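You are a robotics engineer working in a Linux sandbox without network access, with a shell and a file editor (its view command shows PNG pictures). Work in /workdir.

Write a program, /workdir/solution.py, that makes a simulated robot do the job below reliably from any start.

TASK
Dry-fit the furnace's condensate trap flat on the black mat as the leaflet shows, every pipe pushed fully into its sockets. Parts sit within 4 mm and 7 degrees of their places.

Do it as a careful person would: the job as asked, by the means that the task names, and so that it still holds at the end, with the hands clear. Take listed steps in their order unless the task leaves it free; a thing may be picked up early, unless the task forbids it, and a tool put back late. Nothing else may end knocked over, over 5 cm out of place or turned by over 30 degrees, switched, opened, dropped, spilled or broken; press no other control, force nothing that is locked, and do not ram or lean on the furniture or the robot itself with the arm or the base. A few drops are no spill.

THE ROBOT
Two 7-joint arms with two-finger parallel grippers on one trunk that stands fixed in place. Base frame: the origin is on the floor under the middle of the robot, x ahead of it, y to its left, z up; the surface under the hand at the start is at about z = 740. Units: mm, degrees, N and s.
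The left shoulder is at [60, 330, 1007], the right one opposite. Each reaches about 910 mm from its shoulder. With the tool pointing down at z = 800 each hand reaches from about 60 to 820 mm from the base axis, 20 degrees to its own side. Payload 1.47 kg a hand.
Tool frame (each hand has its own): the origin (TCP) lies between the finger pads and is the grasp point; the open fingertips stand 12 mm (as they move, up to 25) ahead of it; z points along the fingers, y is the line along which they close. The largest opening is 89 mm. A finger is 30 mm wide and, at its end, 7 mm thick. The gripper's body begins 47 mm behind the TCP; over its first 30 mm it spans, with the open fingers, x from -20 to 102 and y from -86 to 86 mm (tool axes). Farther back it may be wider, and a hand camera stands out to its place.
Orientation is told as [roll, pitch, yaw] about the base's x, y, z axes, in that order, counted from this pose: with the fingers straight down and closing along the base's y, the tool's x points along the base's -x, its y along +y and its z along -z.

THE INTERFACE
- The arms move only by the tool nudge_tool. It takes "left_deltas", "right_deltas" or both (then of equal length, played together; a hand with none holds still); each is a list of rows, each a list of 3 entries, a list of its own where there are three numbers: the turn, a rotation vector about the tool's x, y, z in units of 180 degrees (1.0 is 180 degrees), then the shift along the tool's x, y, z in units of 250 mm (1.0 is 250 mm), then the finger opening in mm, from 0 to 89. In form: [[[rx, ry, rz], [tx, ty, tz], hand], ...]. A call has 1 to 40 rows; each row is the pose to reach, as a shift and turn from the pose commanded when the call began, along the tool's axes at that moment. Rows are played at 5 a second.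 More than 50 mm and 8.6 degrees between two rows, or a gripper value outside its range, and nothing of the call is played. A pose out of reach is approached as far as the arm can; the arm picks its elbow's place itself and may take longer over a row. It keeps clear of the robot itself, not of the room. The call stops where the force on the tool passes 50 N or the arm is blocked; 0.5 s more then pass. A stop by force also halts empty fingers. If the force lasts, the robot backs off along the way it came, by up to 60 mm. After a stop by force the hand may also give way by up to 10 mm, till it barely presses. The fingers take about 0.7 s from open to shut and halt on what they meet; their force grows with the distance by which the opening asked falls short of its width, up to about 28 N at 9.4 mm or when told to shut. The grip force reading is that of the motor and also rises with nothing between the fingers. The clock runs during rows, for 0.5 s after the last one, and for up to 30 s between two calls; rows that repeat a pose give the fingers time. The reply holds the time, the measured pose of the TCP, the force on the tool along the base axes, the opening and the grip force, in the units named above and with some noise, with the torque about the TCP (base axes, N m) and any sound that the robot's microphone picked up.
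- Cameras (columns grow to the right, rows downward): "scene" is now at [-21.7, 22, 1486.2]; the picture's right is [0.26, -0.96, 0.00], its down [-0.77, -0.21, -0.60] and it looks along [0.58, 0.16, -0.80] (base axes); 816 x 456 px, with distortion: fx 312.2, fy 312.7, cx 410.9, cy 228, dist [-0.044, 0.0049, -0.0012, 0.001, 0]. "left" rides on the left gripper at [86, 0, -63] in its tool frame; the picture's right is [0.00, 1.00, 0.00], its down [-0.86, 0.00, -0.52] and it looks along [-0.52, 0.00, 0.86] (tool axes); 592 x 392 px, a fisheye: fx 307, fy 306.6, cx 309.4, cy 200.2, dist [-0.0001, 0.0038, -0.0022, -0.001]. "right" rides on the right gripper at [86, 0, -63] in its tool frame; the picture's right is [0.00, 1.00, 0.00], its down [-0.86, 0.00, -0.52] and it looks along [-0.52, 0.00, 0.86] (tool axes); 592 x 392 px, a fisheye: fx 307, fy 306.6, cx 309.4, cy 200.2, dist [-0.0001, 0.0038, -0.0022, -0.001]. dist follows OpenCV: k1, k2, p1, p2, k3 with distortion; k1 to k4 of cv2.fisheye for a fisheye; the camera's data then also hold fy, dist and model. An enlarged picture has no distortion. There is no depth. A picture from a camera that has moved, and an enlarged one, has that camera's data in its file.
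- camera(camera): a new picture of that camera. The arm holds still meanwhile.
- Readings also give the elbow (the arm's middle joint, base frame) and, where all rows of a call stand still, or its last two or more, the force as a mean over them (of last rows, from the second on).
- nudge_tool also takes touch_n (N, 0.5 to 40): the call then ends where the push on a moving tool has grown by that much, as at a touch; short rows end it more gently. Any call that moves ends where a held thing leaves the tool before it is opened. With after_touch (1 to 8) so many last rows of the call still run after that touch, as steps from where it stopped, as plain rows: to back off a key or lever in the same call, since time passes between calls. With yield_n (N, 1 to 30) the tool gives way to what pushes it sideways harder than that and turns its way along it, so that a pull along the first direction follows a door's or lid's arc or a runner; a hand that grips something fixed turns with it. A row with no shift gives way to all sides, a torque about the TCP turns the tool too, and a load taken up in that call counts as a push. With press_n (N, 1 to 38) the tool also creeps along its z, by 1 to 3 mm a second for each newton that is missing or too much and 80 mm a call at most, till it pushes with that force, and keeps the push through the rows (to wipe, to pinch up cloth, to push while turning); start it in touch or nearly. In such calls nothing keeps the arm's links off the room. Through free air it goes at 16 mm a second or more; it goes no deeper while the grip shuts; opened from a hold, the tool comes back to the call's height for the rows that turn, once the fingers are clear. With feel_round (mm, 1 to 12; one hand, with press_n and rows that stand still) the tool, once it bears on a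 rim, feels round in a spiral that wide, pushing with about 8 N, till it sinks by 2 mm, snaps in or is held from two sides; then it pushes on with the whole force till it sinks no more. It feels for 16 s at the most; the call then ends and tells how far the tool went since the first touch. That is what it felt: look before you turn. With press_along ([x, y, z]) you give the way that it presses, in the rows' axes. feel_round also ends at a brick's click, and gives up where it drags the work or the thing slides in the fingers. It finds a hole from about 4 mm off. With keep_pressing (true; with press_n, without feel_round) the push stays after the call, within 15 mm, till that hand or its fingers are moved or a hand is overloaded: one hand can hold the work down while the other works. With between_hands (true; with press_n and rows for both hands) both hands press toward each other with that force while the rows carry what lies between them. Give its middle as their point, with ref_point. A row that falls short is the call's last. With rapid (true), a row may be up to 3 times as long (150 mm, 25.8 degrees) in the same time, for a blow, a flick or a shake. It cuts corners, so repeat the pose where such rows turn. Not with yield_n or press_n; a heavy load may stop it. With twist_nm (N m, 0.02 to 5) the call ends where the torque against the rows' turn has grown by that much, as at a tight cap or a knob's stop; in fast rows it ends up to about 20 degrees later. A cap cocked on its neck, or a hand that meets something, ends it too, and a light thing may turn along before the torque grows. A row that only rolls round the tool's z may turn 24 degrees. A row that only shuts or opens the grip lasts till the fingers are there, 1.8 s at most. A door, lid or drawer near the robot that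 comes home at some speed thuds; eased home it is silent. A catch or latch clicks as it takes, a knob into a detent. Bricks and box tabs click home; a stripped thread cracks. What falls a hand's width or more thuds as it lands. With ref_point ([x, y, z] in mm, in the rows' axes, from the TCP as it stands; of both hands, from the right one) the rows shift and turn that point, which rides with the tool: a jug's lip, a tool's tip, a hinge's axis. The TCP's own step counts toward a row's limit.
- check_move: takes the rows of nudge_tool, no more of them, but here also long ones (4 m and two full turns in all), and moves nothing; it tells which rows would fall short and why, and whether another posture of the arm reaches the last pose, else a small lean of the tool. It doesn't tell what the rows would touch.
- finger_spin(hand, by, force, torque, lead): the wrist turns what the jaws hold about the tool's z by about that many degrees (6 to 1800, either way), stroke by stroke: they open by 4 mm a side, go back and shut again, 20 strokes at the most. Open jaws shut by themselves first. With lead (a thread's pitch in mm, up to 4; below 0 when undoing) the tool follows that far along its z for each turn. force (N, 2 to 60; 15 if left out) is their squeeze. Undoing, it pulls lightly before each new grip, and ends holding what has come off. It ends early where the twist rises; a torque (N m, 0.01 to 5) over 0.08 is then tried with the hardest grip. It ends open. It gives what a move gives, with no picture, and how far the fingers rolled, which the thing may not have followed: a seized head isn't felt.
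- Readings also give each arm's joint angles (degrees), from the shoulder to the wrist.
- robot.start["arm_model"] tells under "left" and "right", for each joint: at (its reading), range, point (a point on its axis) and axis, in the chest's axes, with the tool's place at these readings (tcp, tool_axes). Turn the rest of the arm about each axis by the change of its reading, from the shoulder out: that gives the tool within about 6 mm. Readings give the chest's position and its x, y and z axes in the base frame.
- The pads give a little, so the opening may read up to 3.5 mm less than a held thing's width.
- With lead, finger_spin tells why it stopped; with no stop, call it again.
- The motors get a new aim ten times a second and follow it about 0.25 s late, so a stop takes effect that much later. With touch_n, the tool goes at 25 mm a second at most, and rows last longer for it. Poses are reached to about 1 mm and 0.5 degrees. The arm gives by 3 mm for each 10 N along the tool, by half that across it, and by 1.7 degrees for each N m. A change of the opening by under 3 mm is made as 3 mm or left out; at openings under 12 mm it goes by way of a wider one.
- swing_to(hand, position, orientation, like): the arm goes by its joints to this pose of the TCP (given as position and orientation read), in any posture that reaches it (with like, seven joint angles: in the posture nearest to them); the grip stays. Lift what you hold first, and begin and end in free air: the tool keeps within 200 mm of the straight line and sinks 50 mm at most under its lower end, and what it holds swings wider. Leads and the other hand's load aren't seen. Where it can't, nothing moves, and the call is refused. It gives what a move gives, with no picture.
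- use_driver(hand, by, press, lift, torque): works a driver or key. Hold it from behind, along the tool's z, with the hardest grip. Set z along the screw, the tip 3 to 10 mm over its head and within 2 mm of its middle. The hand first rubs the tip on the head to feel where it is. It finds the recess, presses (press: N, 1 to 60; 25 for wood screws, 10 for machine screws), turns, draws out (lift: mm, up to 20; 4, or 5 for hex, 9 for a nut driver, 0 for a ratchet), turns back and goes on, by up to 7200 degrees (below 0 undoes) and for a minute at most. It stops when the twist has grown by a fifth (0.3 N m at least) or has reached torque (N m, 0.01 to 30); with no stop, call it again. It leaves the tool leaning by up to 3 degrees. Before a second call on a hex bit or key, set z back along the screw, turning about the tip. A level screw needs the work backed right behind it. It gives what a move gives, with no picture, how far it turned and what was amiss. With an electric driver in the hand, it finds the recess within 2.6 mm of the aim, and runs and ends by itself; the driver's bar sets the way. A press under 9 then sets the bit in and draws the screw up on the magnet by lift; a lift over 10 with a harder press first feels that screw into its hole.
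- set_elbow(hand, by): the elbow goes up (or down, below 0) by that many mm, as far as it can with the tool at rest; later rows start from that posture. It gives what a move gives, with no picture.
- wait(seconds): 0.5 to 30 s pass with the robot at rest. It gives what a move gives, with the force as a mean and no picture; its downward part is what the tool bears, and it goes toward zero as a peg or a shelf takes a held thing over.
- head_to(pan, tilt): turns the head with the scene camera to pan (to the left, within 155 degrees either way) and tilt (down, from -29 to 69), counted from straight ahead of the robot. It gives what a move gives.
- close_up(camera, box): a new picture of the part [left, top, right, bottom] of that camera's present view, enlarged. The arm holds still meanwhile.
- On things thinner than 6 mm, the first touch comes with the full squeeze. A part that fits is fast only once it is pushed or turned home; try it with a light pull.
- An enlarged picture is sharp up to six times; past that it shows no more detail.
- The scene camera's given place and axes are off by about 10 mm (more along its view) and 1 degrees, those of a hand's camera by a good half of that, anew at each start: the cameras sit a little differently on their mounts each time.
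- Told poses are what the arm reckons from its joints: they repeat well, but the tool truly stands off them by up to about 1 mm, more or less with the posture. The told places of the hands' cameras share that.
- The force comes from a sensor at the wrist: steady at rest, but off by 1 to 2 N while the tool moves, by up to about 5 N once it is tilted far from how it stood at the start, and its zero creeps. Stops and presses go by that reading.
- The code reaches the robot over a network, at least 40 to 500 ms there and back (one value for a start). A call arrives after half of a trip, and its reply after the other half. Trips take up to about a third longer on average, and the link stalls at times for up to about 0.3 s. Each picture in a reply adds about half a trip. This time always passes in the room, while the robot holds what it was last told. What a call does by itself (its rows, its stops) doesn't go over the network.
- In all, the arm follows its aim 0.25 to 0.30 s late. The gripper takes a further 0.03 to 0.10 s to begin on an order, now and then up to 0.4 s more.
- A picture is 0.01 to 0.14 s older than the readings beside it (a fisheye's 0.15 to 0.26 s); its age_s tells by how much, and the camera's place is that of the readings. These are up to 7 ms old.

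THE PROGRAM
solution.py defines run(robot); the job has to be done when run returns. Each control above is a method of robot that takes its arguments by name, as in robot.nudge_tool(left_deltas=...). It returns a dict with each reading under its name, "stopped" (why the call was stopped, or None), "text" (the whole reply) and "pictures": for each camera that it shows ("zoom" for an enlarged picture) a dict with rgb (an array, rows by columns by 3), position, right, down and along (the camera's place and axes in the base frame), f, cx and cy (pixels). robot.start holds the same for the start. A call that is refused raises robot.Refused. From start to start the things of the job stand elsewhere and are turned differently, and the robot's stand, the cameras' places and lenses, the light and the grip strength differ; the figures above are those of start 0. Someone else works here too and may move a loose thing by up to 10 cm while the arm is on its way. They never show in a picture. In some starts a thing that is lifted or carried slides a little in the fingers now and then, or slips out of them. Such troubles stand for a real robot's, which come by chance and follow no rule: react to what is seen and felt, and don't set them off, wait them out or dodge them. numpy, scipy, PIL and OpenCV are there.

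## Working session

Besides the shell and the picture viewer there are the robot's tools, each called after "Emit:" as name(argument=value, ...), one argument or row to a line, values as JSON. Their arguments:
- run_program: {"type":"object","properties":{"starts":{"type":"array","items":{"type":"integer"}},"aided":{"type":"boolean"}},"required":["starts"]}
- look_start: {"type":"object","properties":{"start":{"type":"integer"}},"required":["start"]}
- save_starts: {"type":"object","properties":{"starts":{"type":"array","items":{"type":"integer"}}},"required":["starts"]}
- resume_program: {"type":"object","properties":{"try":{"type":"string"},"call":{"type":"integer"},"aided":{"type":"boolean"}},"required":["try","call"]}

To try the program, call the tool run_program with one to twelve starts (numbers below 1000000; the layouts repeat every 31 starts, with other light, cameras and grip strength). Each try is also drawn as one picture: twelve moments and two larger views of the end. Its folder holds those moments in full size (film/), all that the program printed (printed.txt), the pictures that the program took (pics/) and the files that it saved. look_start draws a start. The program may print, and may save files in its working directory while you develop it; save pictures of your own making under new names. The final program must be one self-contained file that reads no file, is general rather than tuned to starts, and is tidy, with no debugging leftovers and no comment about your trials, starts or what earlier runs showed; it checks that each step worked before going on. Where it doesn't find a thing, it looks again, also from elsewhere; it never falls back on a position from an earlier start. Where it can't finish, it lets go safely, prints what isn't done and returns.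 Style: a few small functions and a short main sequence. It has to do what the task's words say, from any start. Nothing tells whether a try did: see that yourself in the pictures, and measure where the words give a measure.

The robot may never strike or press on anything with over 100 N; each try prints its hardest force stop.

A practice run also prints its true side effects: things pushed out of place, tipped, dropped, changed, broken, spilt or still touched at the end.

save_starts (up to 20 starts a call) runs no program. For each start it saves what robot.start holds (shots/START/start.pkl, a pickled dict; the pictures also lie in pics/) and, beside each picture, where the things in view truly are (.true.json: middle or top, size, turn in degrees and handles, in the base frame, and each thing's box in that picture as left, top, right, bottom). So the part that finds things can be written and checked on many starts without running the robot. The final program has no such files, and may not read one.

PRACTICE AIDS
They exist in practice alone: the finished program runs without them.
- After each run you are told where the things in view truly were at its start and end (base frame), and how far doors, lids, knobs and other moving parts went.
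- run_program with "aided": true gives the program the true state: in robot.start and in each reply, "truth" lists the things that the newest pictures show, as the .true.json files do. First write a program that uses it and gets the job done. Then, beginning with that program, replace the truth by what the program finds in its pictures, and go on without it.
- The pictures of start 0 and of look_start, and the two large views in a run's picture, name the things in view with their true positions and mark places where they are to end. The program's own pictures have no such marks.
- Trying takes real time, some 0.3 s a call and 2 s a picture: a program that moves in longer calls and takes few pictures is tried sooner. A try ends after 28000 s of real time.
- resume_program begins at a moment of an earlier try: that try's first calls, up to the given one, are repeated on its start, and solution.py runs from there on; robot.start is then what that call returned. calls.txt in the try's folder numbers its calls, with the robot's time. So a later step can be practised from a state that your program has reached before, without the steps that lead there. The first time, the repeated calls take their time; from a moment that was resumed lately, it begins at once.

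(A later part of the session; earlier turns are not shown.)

View /workdir/tmp/m14.png

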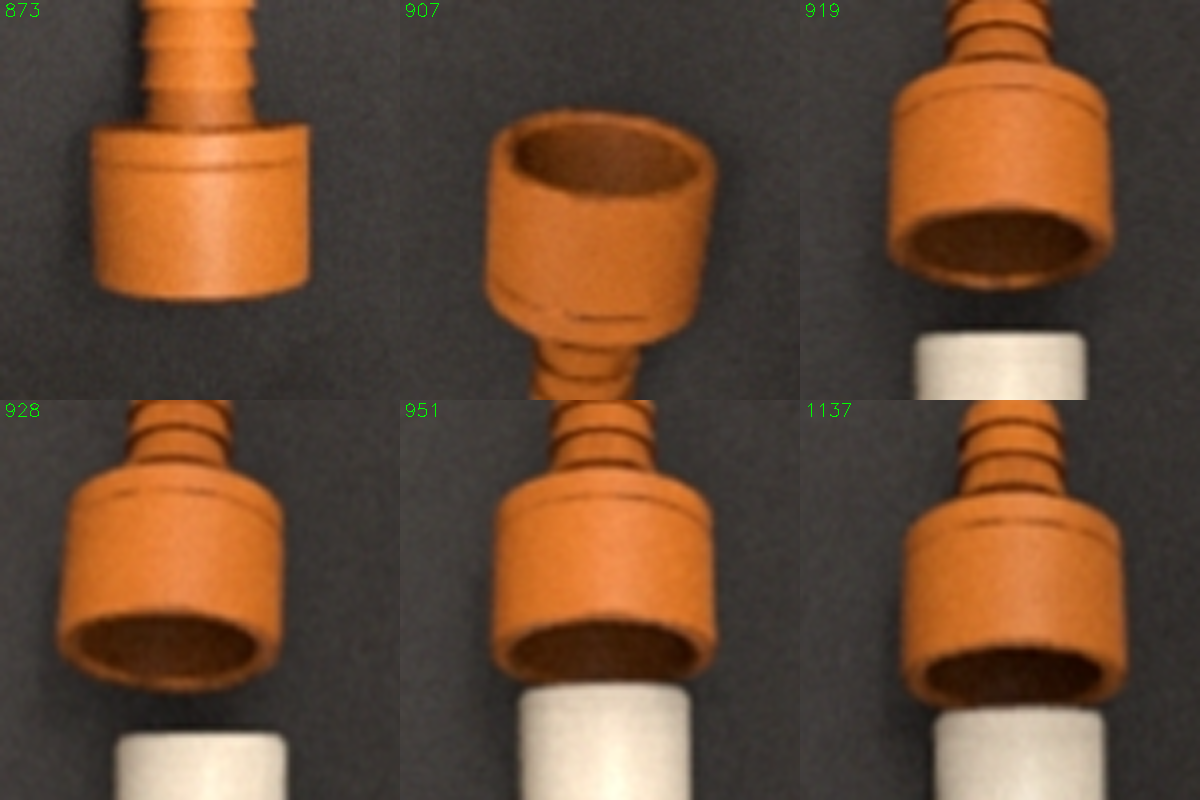

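View /workdir/tmp/m15.png

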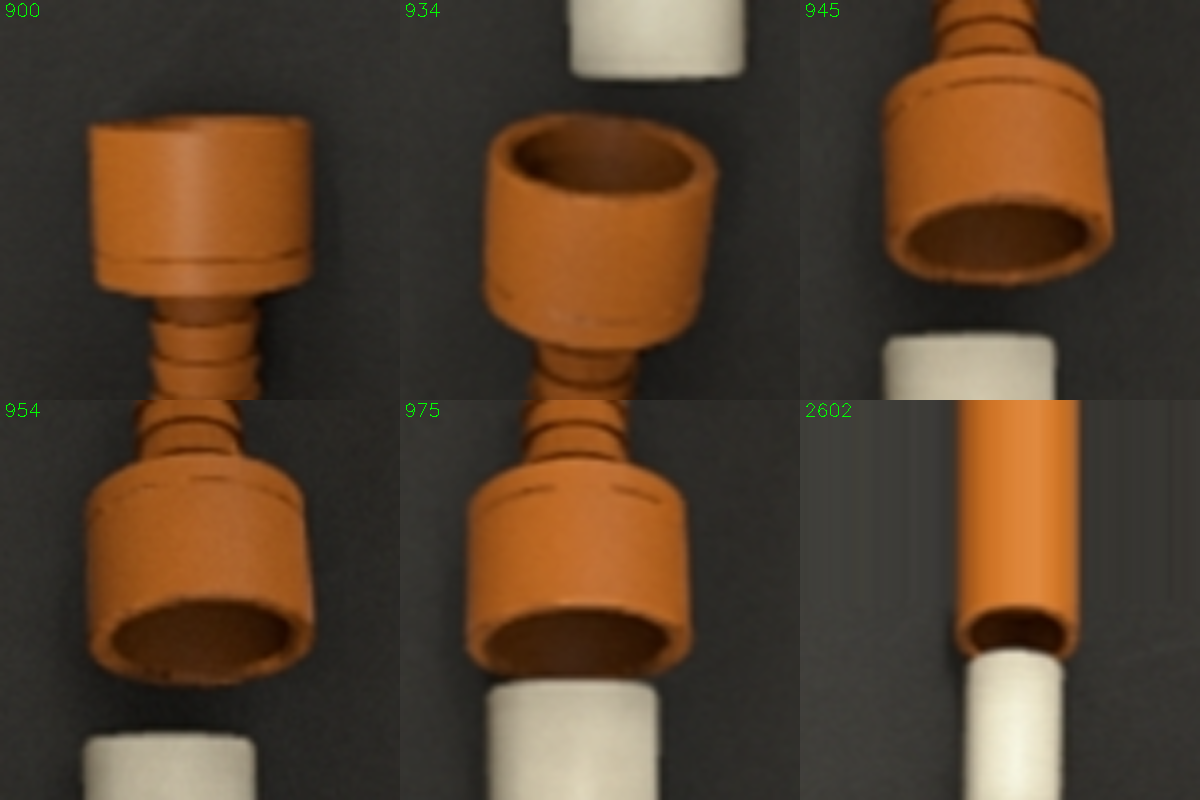

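```bash
cd /workdir && grep -B6 "did not reach" runs/024_start9/log.txt runs/024_start12/log.txt | grep -v TRUE | cut -c1-330; sed -n '463,470p;581,587p' runs/024_start9/trace.txt | cut -c1-260; echo; sed -n '569,574p' runs/024_start12/trace.txt | cut -c1-260; grep -h "reply:" runs/024_*/log.txt | sed 's/.*reply: //' | cut -c1-110 | sed 's/[0-9]\+/N/g' | sort | uniq -c | sort -rn | head -20
```

```text
runs/024_start9/log.txt-[452 t876]  joint l (0, 16, 0, 9)
runs/024_start9/log.txt-[455 t882]  examine l medium pipe [525.8 403.8 171.9] s0.99 err[-1.2  0.8 -0.1] z753.0 tilt90
runs/024_start9/log.txt-[455 t882]  carry l medium pipe w 26 [498.1 407.7 769.7 351.9 -10. ] -> [675.1 -50.5 769.7 360.7 -10. ]
runs/024_start9/log.txt-[468 t904]   measure l H181 trap [648.9  45.3   1. ] | 0:-0.2,-1.1,-0.8 5:-0.4,0.2,0.9 6:-0.2,-0.5,0.4(s0.83) 7:-0.2,-0.6,0.8 8:31.4,1.8,-0.3
runs/024_start9/log.txt-[469 t907]   reply: left hand out of reach, approached as far as the arm can: row 6 (row 6: the arm is stretched; short by 4.0 mm and 4.0 degrees)
runs/024_start9/log.txt:[469 t907] TROUBLE in push_home the left hand did not reach its goal
--
runs/024_start9/log.txt-[563 t1104]  joint l (180, -8, 0, 9)
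runs/024_start9/log.txt-[565 t1108]  examine l short pipe [671.5 412.6   8. ] s1.00 err[-0.5  0.6  0. ] z753.0 tilt90
runs/024_start9/log.txt-[565 t1108]  carry l short pipe w 26 [668.5 412.1 769.7   8.  -10. ] -> [723.1  49.1 769.7   1.4 -10. ]
runs/024_start9/log.txt-[579 t1129]   measure l H175 trap [649.7  46.2   1.4] | 0:1.1,-2.3,-0.8(s0.82) 8:-0.5,-1.8,1.3 9:-2.6,-0.0,-1.2 10:29.3,-1.8,0.1
runs/024_start9/log.txt-[586 t1146]   reply: right hand out of reach, approached as far as the arm can: row 3 (row 3: the arm would meet the other arm; short by 14.0 mm and 0.0 degrees)
runs/024_start9/log.txt:[586 t1146] TROUBLE in push_home the right hand did not reach its goal
--
runs/024_start12/log.txt-[557 t1074]   measure l H176 trap [640.7  47.5   1.3] | 0:-0.5,-0.1,-0.4 5:-0.5,0.7,1.0 6:-0.3,-0.1,0.4 7:-0.3,-0.1,0.2 8:-0.9,-0.5,0.1
runs/024_start12/log.txt-[557 t1074] STEP 9 short pipe
runs/024_start12/log.txt-[557 t1074]  joint l (180, 16, 0, 9)
runs/024_start12/log.txt-[559 t1078]  examine l short pipe [752.7 338.8  96.8] s1.00 err[-0.3 -0.2 -0.2] z753.0 tilt90
runs/024_start12/log.txt-[559 t1078]  carry l short pipe w 26 [752.7 338.8 767.5 276.8   0. ] -> [638.9 124.5 767.5 271.3   0. ]
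runs/024_start12/log.txt:[573 t1099] TROUBLE in carry the left hand did not reach its goal
463 896.7 l 1 [675.5, -50.1, 769.7] [0.0, 9.9, -179.3] F [0.4, 0.0, -1.1] M [0.01, 0.03, -0.01] o 26.0 22.2 | [382.4, -421.1, 999.4] [-0.2, -0.2, -179.9] [0.2, 0.1, -1.1] q [36, 59, -6, 62, -1, 51, 35]
464 897.9 l 3 [675.6, -50.2, 770.2] [0.1, 10.0, -179.3] F [0.3, 0.2, -1.1] M [-0.02, 0.03, -0.01] o 26.0 22.1 | [382.3, -421.1, 999.6] [-0.2, -0.2, -179.9] [0.2, 0.2, -1.2] q [36, 59, -6, 62, -1, 51, 35]
465 899.1 l 2 [675.6, -50.3, 770.2] [-0.5, 9.9, -179.4] F [0.2, 0.1, -0.9] M [-0.01, -0.01, 0.0] o 39.1 0.0 | [382.2, -421.1, 999.6] [-0.2, -0.2, -179.9] [-0.1, 0.1, -1.1] q [37, 60, -6, 61, -1, 52, 35]
466 900.1 l 2 [674.3, -49.8, 814.6] [0.2, 10.3, -179.3] F [0.4, 0.2, -1.1] M [-0.01, 0.02, 0.0] o 39.1 0.2 | [382.3, -421.1, 999.6] [-0.2, -0.2, -179.9] [0.3, 0.3, -1.1] q [37, 55, -6, 62, -1, 54, 35]
467 904.3 l 18 [667.0, -9.1, 860.5] [-0.1, 15.1, 90.5] F [0.0, -0.4, -0.3] M [0.05, -0.01, -0.01] o 88.8 0.0 | [382.2, -421.1, 999.6] [-0.2, -0.2, -179.9] [0.1, 0.2, -0.8] q [11, 48, 22, 70, -4, 57, -62]
468 camera
469 906.6 l 13 [684.9, -25.7, 840.5] [-0.1, 2.1, 52.8] F [-0.6, 0.4, -1.2] M [-0.06, -0.09, -0.01] o 38.4 0.0 | [382.2, -421.2, 999.6] [-0.2, -0.2, -179.9] [0.4, 0.5, -0.9] q [25, 74, 20, 21, -17, 86, -95]
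470 907.8 l 2 [684.7, -26.0, 840.3] [-0.1, 2.2, 52.7] F [-0.5, 0.5, -0.8] M [-0.07, -0.07, 0.0] o 51.3 0.0 | [382.2, -421.1, 999.6] [-0.2, -0.2, -179.9] [0.3, 0.6, -0.8] q [25, 74, 20, 22, -17, 86, -95]
581 1135.1 l 2 [735.7, 51.3, 768.6] [0.2, 8.0, -178.4] F [0.2, 0.3, -0.8] M [-0.03, 0.01, -0.01] o 38.0 0.1 | [381.0, -420.9, 1000.8] [-0.2, -0.2, -179.9] [0.0, 0.4, -0.9] q [37, 66, -28, 54, 26, 58, 15]
582 1136.3 l 3 [735.6, 50.7, 768.5] [-0.3, 7.9, -178.5] F [0.3, 0.3, -0.8] M [-0.03, 0.02, -0.02] o 38.0 0.0 | [381.0, -420.8, 1000.8] [-0.2, -0.2, -179.9] [-0.1, 0.2, -0.9] q [37, 67, -28, 53, 26, 58, 15]
583 1137.5 l 3 [735.8, 50.1, 769.2] [-0.1, 8.2, -178.7] F [0.1, 0.5, -0.8] M [-0.06, -0.01, -0.02] o 38.0 0.1 | [380.9, -420.9, 1000.8] [-0.2, -0.2, -179.9] [0.0, 0.1, -1.0] q [37, 66, -28, 54, 26, 58, 15]
584 1138.7 l 2 [735.7, 50.0, 769.2] [-0.1, 8.2, -178.7] F [0.0, 0.6, -0.9] M [-0.07, -0.01, -0.02] o 26.0 22.4 | [381.0, -420.9, 1000.8] [-0.2, -0.2, -179.9] [0.2, 0.2, -1.0] q [37, 66, -28, 54, 26, 58, 15]
585 1144.4 r 25 [401.9, -79.2, 843.7] [-0.3, -9.3, 1.4] F [-0.2, -0.2, -0.7] M [0.04, -0.05, 0.0] o 0.0 18.1 | [735.8, 50.0, 769.1] [-0.1, 8.2, -178.7] [0.1, 0.4, -1.0] q [23, -1, 15, 143, -10, 31, -135]
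586 1146.4 r 5 [437.4, 28.7, 817.8] [0.3, -8.8, 1.2] F [-0.3, -0.1, -1.0] M [0.02, -0.06, 0.0] o 0.0 17.7 | [735.8, 50.0, 769.1] [-0.1, 8.2, -178.7] [0.2, 0.5, -1.1] q [29, 19, 16, 122, -20, 35, -121]
587 1147.6 l 2 [735.8, 50.0, 769.1] [-0.1, 8.2, -178.7] F [0.3, 0.4, -1.1] M [-0.05, 0.01, -0.01] o 39.1 0.1 | [437.4, 28.6, 817.8] [0.3, -8.8, 1.2] [-0.2, -0.2, -1.2] q [37, 66, -28, 54, 26, 58, 15]

569 1093.7 l 3 [640.2, 123.8, 771.5] [0.0, 0.3, 91.2] F [-3.5, 1.6, 10.4] M [-0.25, 0.03, -0.1] o 25.9 27.7 | [379.5, -420.6, 1000.1] [-0.1, -0.2, 179.9] [0.4, 0.0, 0.1] q [8, 43, 15, 90, -13, 48, -62]
570 1095.0 l 3 [640.2, 123.8, 771.5] [-0.2, 0.2, 91.3] F [-2.6, 1.6, 12.7] M [-0.22, 0.09, -0.03] o 25.9 27.9 | [379.5, -420.6, 1000.1] [-0.1, -0.2, 179.9] [0.4, 0.0, 0.0] q [8, 43, 15, 91, -13, 48, -61]
571 1096.2 l 3 [640.2, 123.7, 771.5] [-0.4, 0.1, 91.3] F [-2.2, 0.1, 14.9] M [-0.03, 0.06, -0.1] o 25.9 27.7 | [379.4, -420.7, 1000.1] [-0.1, -0.2, 179.9] [0.4, -0.1, 0.1] q [8, 43, 15, 91, -13, 48, -61]
572 1097.9 l 2 [640.0, 123.7, 771.5] [-0.3, 0.1, 91.3] F [-0.5, 0.0, 0.3] M [0.01, -0.07, 0.01] o 38.9 0.0 | [379.8, -420.6, 999.9] [-0.1, -0.2, 179.9] [0.3, 0.0, -0.1] q [8, 42, 15, 91, -13, 48, -61]
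573 1098.9 l 2 [635.9, 126.5, 800.6] [0.9, -0.4, 91.3] F [-0.7, 0.1, -0.3] M [0.01, -0.09, 0.01] o 38.9 0.0 | [379.8, -420.6, 999.9] [-0.1, -0.2, 179.9] [0.2, 0.0, -0.1] q [7, 40, 15, 90, -12, 53, -62]
574 1100.1 l 2 [636.4, 125.4, 801.9] [0.8, -0.4, 91.3] F [-0.6, -0.1, 0.1] M [0.03, -0.09, 0.01] o 52.1 0.1 | [379.8, -420.6, 999.9] [-0.1, -0.2, 179.9] [0.2, 0.0, -0.1] q [7, 40, 15, 90, -12, 53, -62]
      4 stopped in row N (right hand): the held thing left the tool; the commanded pose is now the measured one
      1 stopped in row N (right hand): the force on the tool changed by as much as was asked; the commanded pose now l
      1 stopped in row N (left hand): the held thing left the tool; the commanded pose is now the measured one
      1 right hand out of reach, approached as far as the arm can: row N (row N: the arm would meet the other arm; sho
      1 left hand out of reach, approached as far as the arm can: row N (row N: the arm is stretched; short by N.N mm 
```

```bash
cd /workdir && for f in runs/02[1-4]_*/log.txt; do grep -B3 "TROUBLE.*\(left the tool\|slipped\)" $f | grep " carry" | grep -v TROUBLE | tail -n 5 | awk -v f=$f '{print f, $3,$4,$5,$6,$7,$8}'; done; sed -n '/^\[12[0-9] /,/^\[17[0-9] /p' runs/024_start8/log.txt | cut -c1-220 | head -20; sed -n '/^\[40[0-9] /,/^\[47[0-9] /p' runs/024_start7/log.txt | grep -v TRUE | cut -c1-220 | head -30
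```

```text
runs/021_start4/log.txt carry r elbow w 52 [
runs/023_start1/log.txt carry l medium pipe w 26
runs/023_start10/log.txt carry l short pipe w 26
runs/023_start12/log.txt carry l grey tee w 52.6
runs/023_start12/log.txt carry l short pipe w 26
runs/024_start1/log.txt carry r white tee w 52.6
runs/024_start11/log.txt carry r white tee w 52.6
runs/024_start12/log.txt carry l short pipe w 26
runs/024_start14/log.txt carry r barb w 33 [
runs/024_start15/log.txt carry r barb w 33 [
[121 t285]   measure l H346 trap [545.4  43.5  -0.9] | 0:-0.0,0.0,0.0 1:-0.8,-0.5,0.2
[121 t285]      TRUE worst 0.1 G-frame 0.3 frame err [-0.5  0.2  0.3] | 0:0.1,-0.0,0 1:-0.1,0.0,0z755
[123 t289]   measure l H238 trap [545.3  43.4  -1.2] | 0:0.0,-0.0,-0.0 1:-1.0,-0.7,0.4
[123 t289]      TRUE worst 0.1 G-frame 0.3 frame err [-0.6  0.1 -0.1] | 0:0.1,-0.0,0 1:-0.1,0.0,0z755
[123 t289] STEP 2 elbow
[123 t289]  joint l (180, 8, 0, 0)
[123 t289] STEP 1 long pipe
[123 t289]  joint l (180, 16, 0, 0)
[125 t292]   measure l H237 trap [545.8  43.4  -1.1] | 0:0.0,-0.0,0.0 1:-0.9,-0.5,0.2
[125 t292]      TRUE worst 0.1 G-frame 0.3 frame err [-0.1  0.1  0.1] | 0:0.1,-0.0,0 1:-0.1,0.0,0z755
[129 t304]  examine r elbow [ 495.1 -117.4  140.9] s0.99 err[-0.5  0.2 -0.1] z757.0 tilt0
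[129 t304]  carry r elbow w 33 [467.9 -95.3 767.  320.9   0. ] -> [351.2  12.2 767.   88.9   0. ]
[131 t307]   reply: stopped in row 2 (right hand): the force on the tool changed by as much as was asked; the commanded pose now lies on the row's line, as far along as the tool got
[131 t307] TROUBLE in carry the right hand met something on its way down
[134 t313] SEARCH ()
[156 t359]  found 12 loose 2 laid
[156 t359] STEP 2 elbow
[156 t359]  joint l (180, 8, 0, 0)
[156 t359] STEP 1 long pipe
[156 t359]  joint l (180, 16, 0, 0)
[406 t819]   measure l H257 trap [638.6  44.5  -0.5] | 0:-1.1,-0.0,-0.8 1:-1.1,0.5,-0.2 2:0.8,0.6,0.7 3:-0.8,0.5,-1.6(s0.00) 4:0.6,0.1,1.1 5:-0.1,-0.6,0.9 6:30.4,-0.3,0.1
[411 t830] TROUBLE in thread the left hand did not get a grip
[415 t837] SEARCH ()
[437 t884]  found 8 loose 7 laid
[437 t884] STEP 6 white tee
[437 t884]  joint l (180, -8, 0, 9)
[439 t901] TROUBLE in measure the white tee was not where it had been
[440 t905] SEARCH ()
[462 t952]  found 8 loose 6 laid
[462 t952] STEP 6 white tee
[462 t952]  joint l (180, -8, 0, 9)
[462 t952] STEP 5 medium pipe
[462 t952]  joint l (180, 16, 0, 9)
[464 t970]   measure l H197 trap [638.6  44.4  -0.4] | 0:-2.0,0.0,-0.7 1:-2.0,0.5,-0.3 2:1.0,0.5,0.8 3:-0.8,-0.0,0.3(s0.00) 4:0.5,0.2,1.2 5:-0.2,-0.6,0.8
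[467 t978]  examine r white tee [ 672.  -107.8  255.8] s1.00 err[-0.4 -0.2 -0.2] z757.0 tilt0
[467 t978]  carry r white tee w 52.6 [ 669.6 -117.2  764.7  345.8    0. ] -> [627.8 -59.3 764.7  -0.4   0. ]
[480 t1002]   measure l H257 trap [638.6  44.7  -0.5] | 0:-1.2,-0.0,-0.7 1:-1.2,0.5,-0.4 2:1.0,0.7,0.6 3:-0.7,0.7,0.9 4:0.6,0.1,1.3 5:-0.1,-0.5,0.7 6:31.3,0.2,-0.2
[499 t1033]   thread ok
[502 t1037]   measure l H350 trap [638.6  44.9  -0.5] | 0:-1.2,-0.1,-0.7 1:-1.2,0.3,-0.2 2:1.2,0.4,0.3 3:-0.4,0.2,-0.5 4:0.3,-0.0,1.4 5:0.0,-0.9,0.5 6:24.6,-1.6,0.3
[504 t1041]   measure l H257 trap [638.8  44.5  -0.5] | 0:-0.8,-0.1,-0.7 1:-0.8,0.3,-0.2 2:1.0,0.4,0.5 3:-0.4,0.4,2.3 4:0.3,-0.1,1.7 5:0.1,-1.1,0.7 6:23.9,-1.8,0.4
[518 t1074]   squeezed: pusher 3.7 holder 5.8 N, holder at -1.5
[523 t1085]   push_home ok
[526 t1089]   measure l H350 trap [639.4  44.8  -0.5] | 0:-0.6,-0.2,-0.7 1:-0.6,0.9,-0.7 2:1.2,1.1,1.4 3:-1.1,0.5,-0.1(s0.83) 4:0.7,-0.3,0.1 5:0.3,-0.0,0.7 6:1.1,-0.5,-0.8
[528 t1093]   measure l H257 trap [639.2  44.8  -0.5] | 0:-0.5,-0.2,-0.7 1:-0.5,0.8,-0.9 2:1.2,0.7,2.1 3:-0.7,-0.2,2.8 4:0.4,-0.3,-0.1 5:0.3,-0.3,0.8 6:0.6,-0.6,-0.5
[528 t1093] STEP 7 short pipe
[528 t1093]  joint r (180, 16, 0, 9)
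[530 t1098]  examine l short pipe [794.4 369.3  70.4] s0.99 err[ 0.4 -0.7  0.4] z753.0 tilt90
[530 t1098]  carry l short pipe w 26 [791.1 360.  771.6  70.4 -28. ] -> [ 597.8 -116.   771.6  -90.5  -28. ]
[547 t1133]   measure r H179 trap [637.7  45.2  -0.2] | 5:0.0,-0.3,0.3 6:0.5,-0.3,-0.6 7:28.5,-0.7,-0.5
[567 t1172]   squeezed: pusher 3.7 holder 6.5 N, holder at -2.8
```

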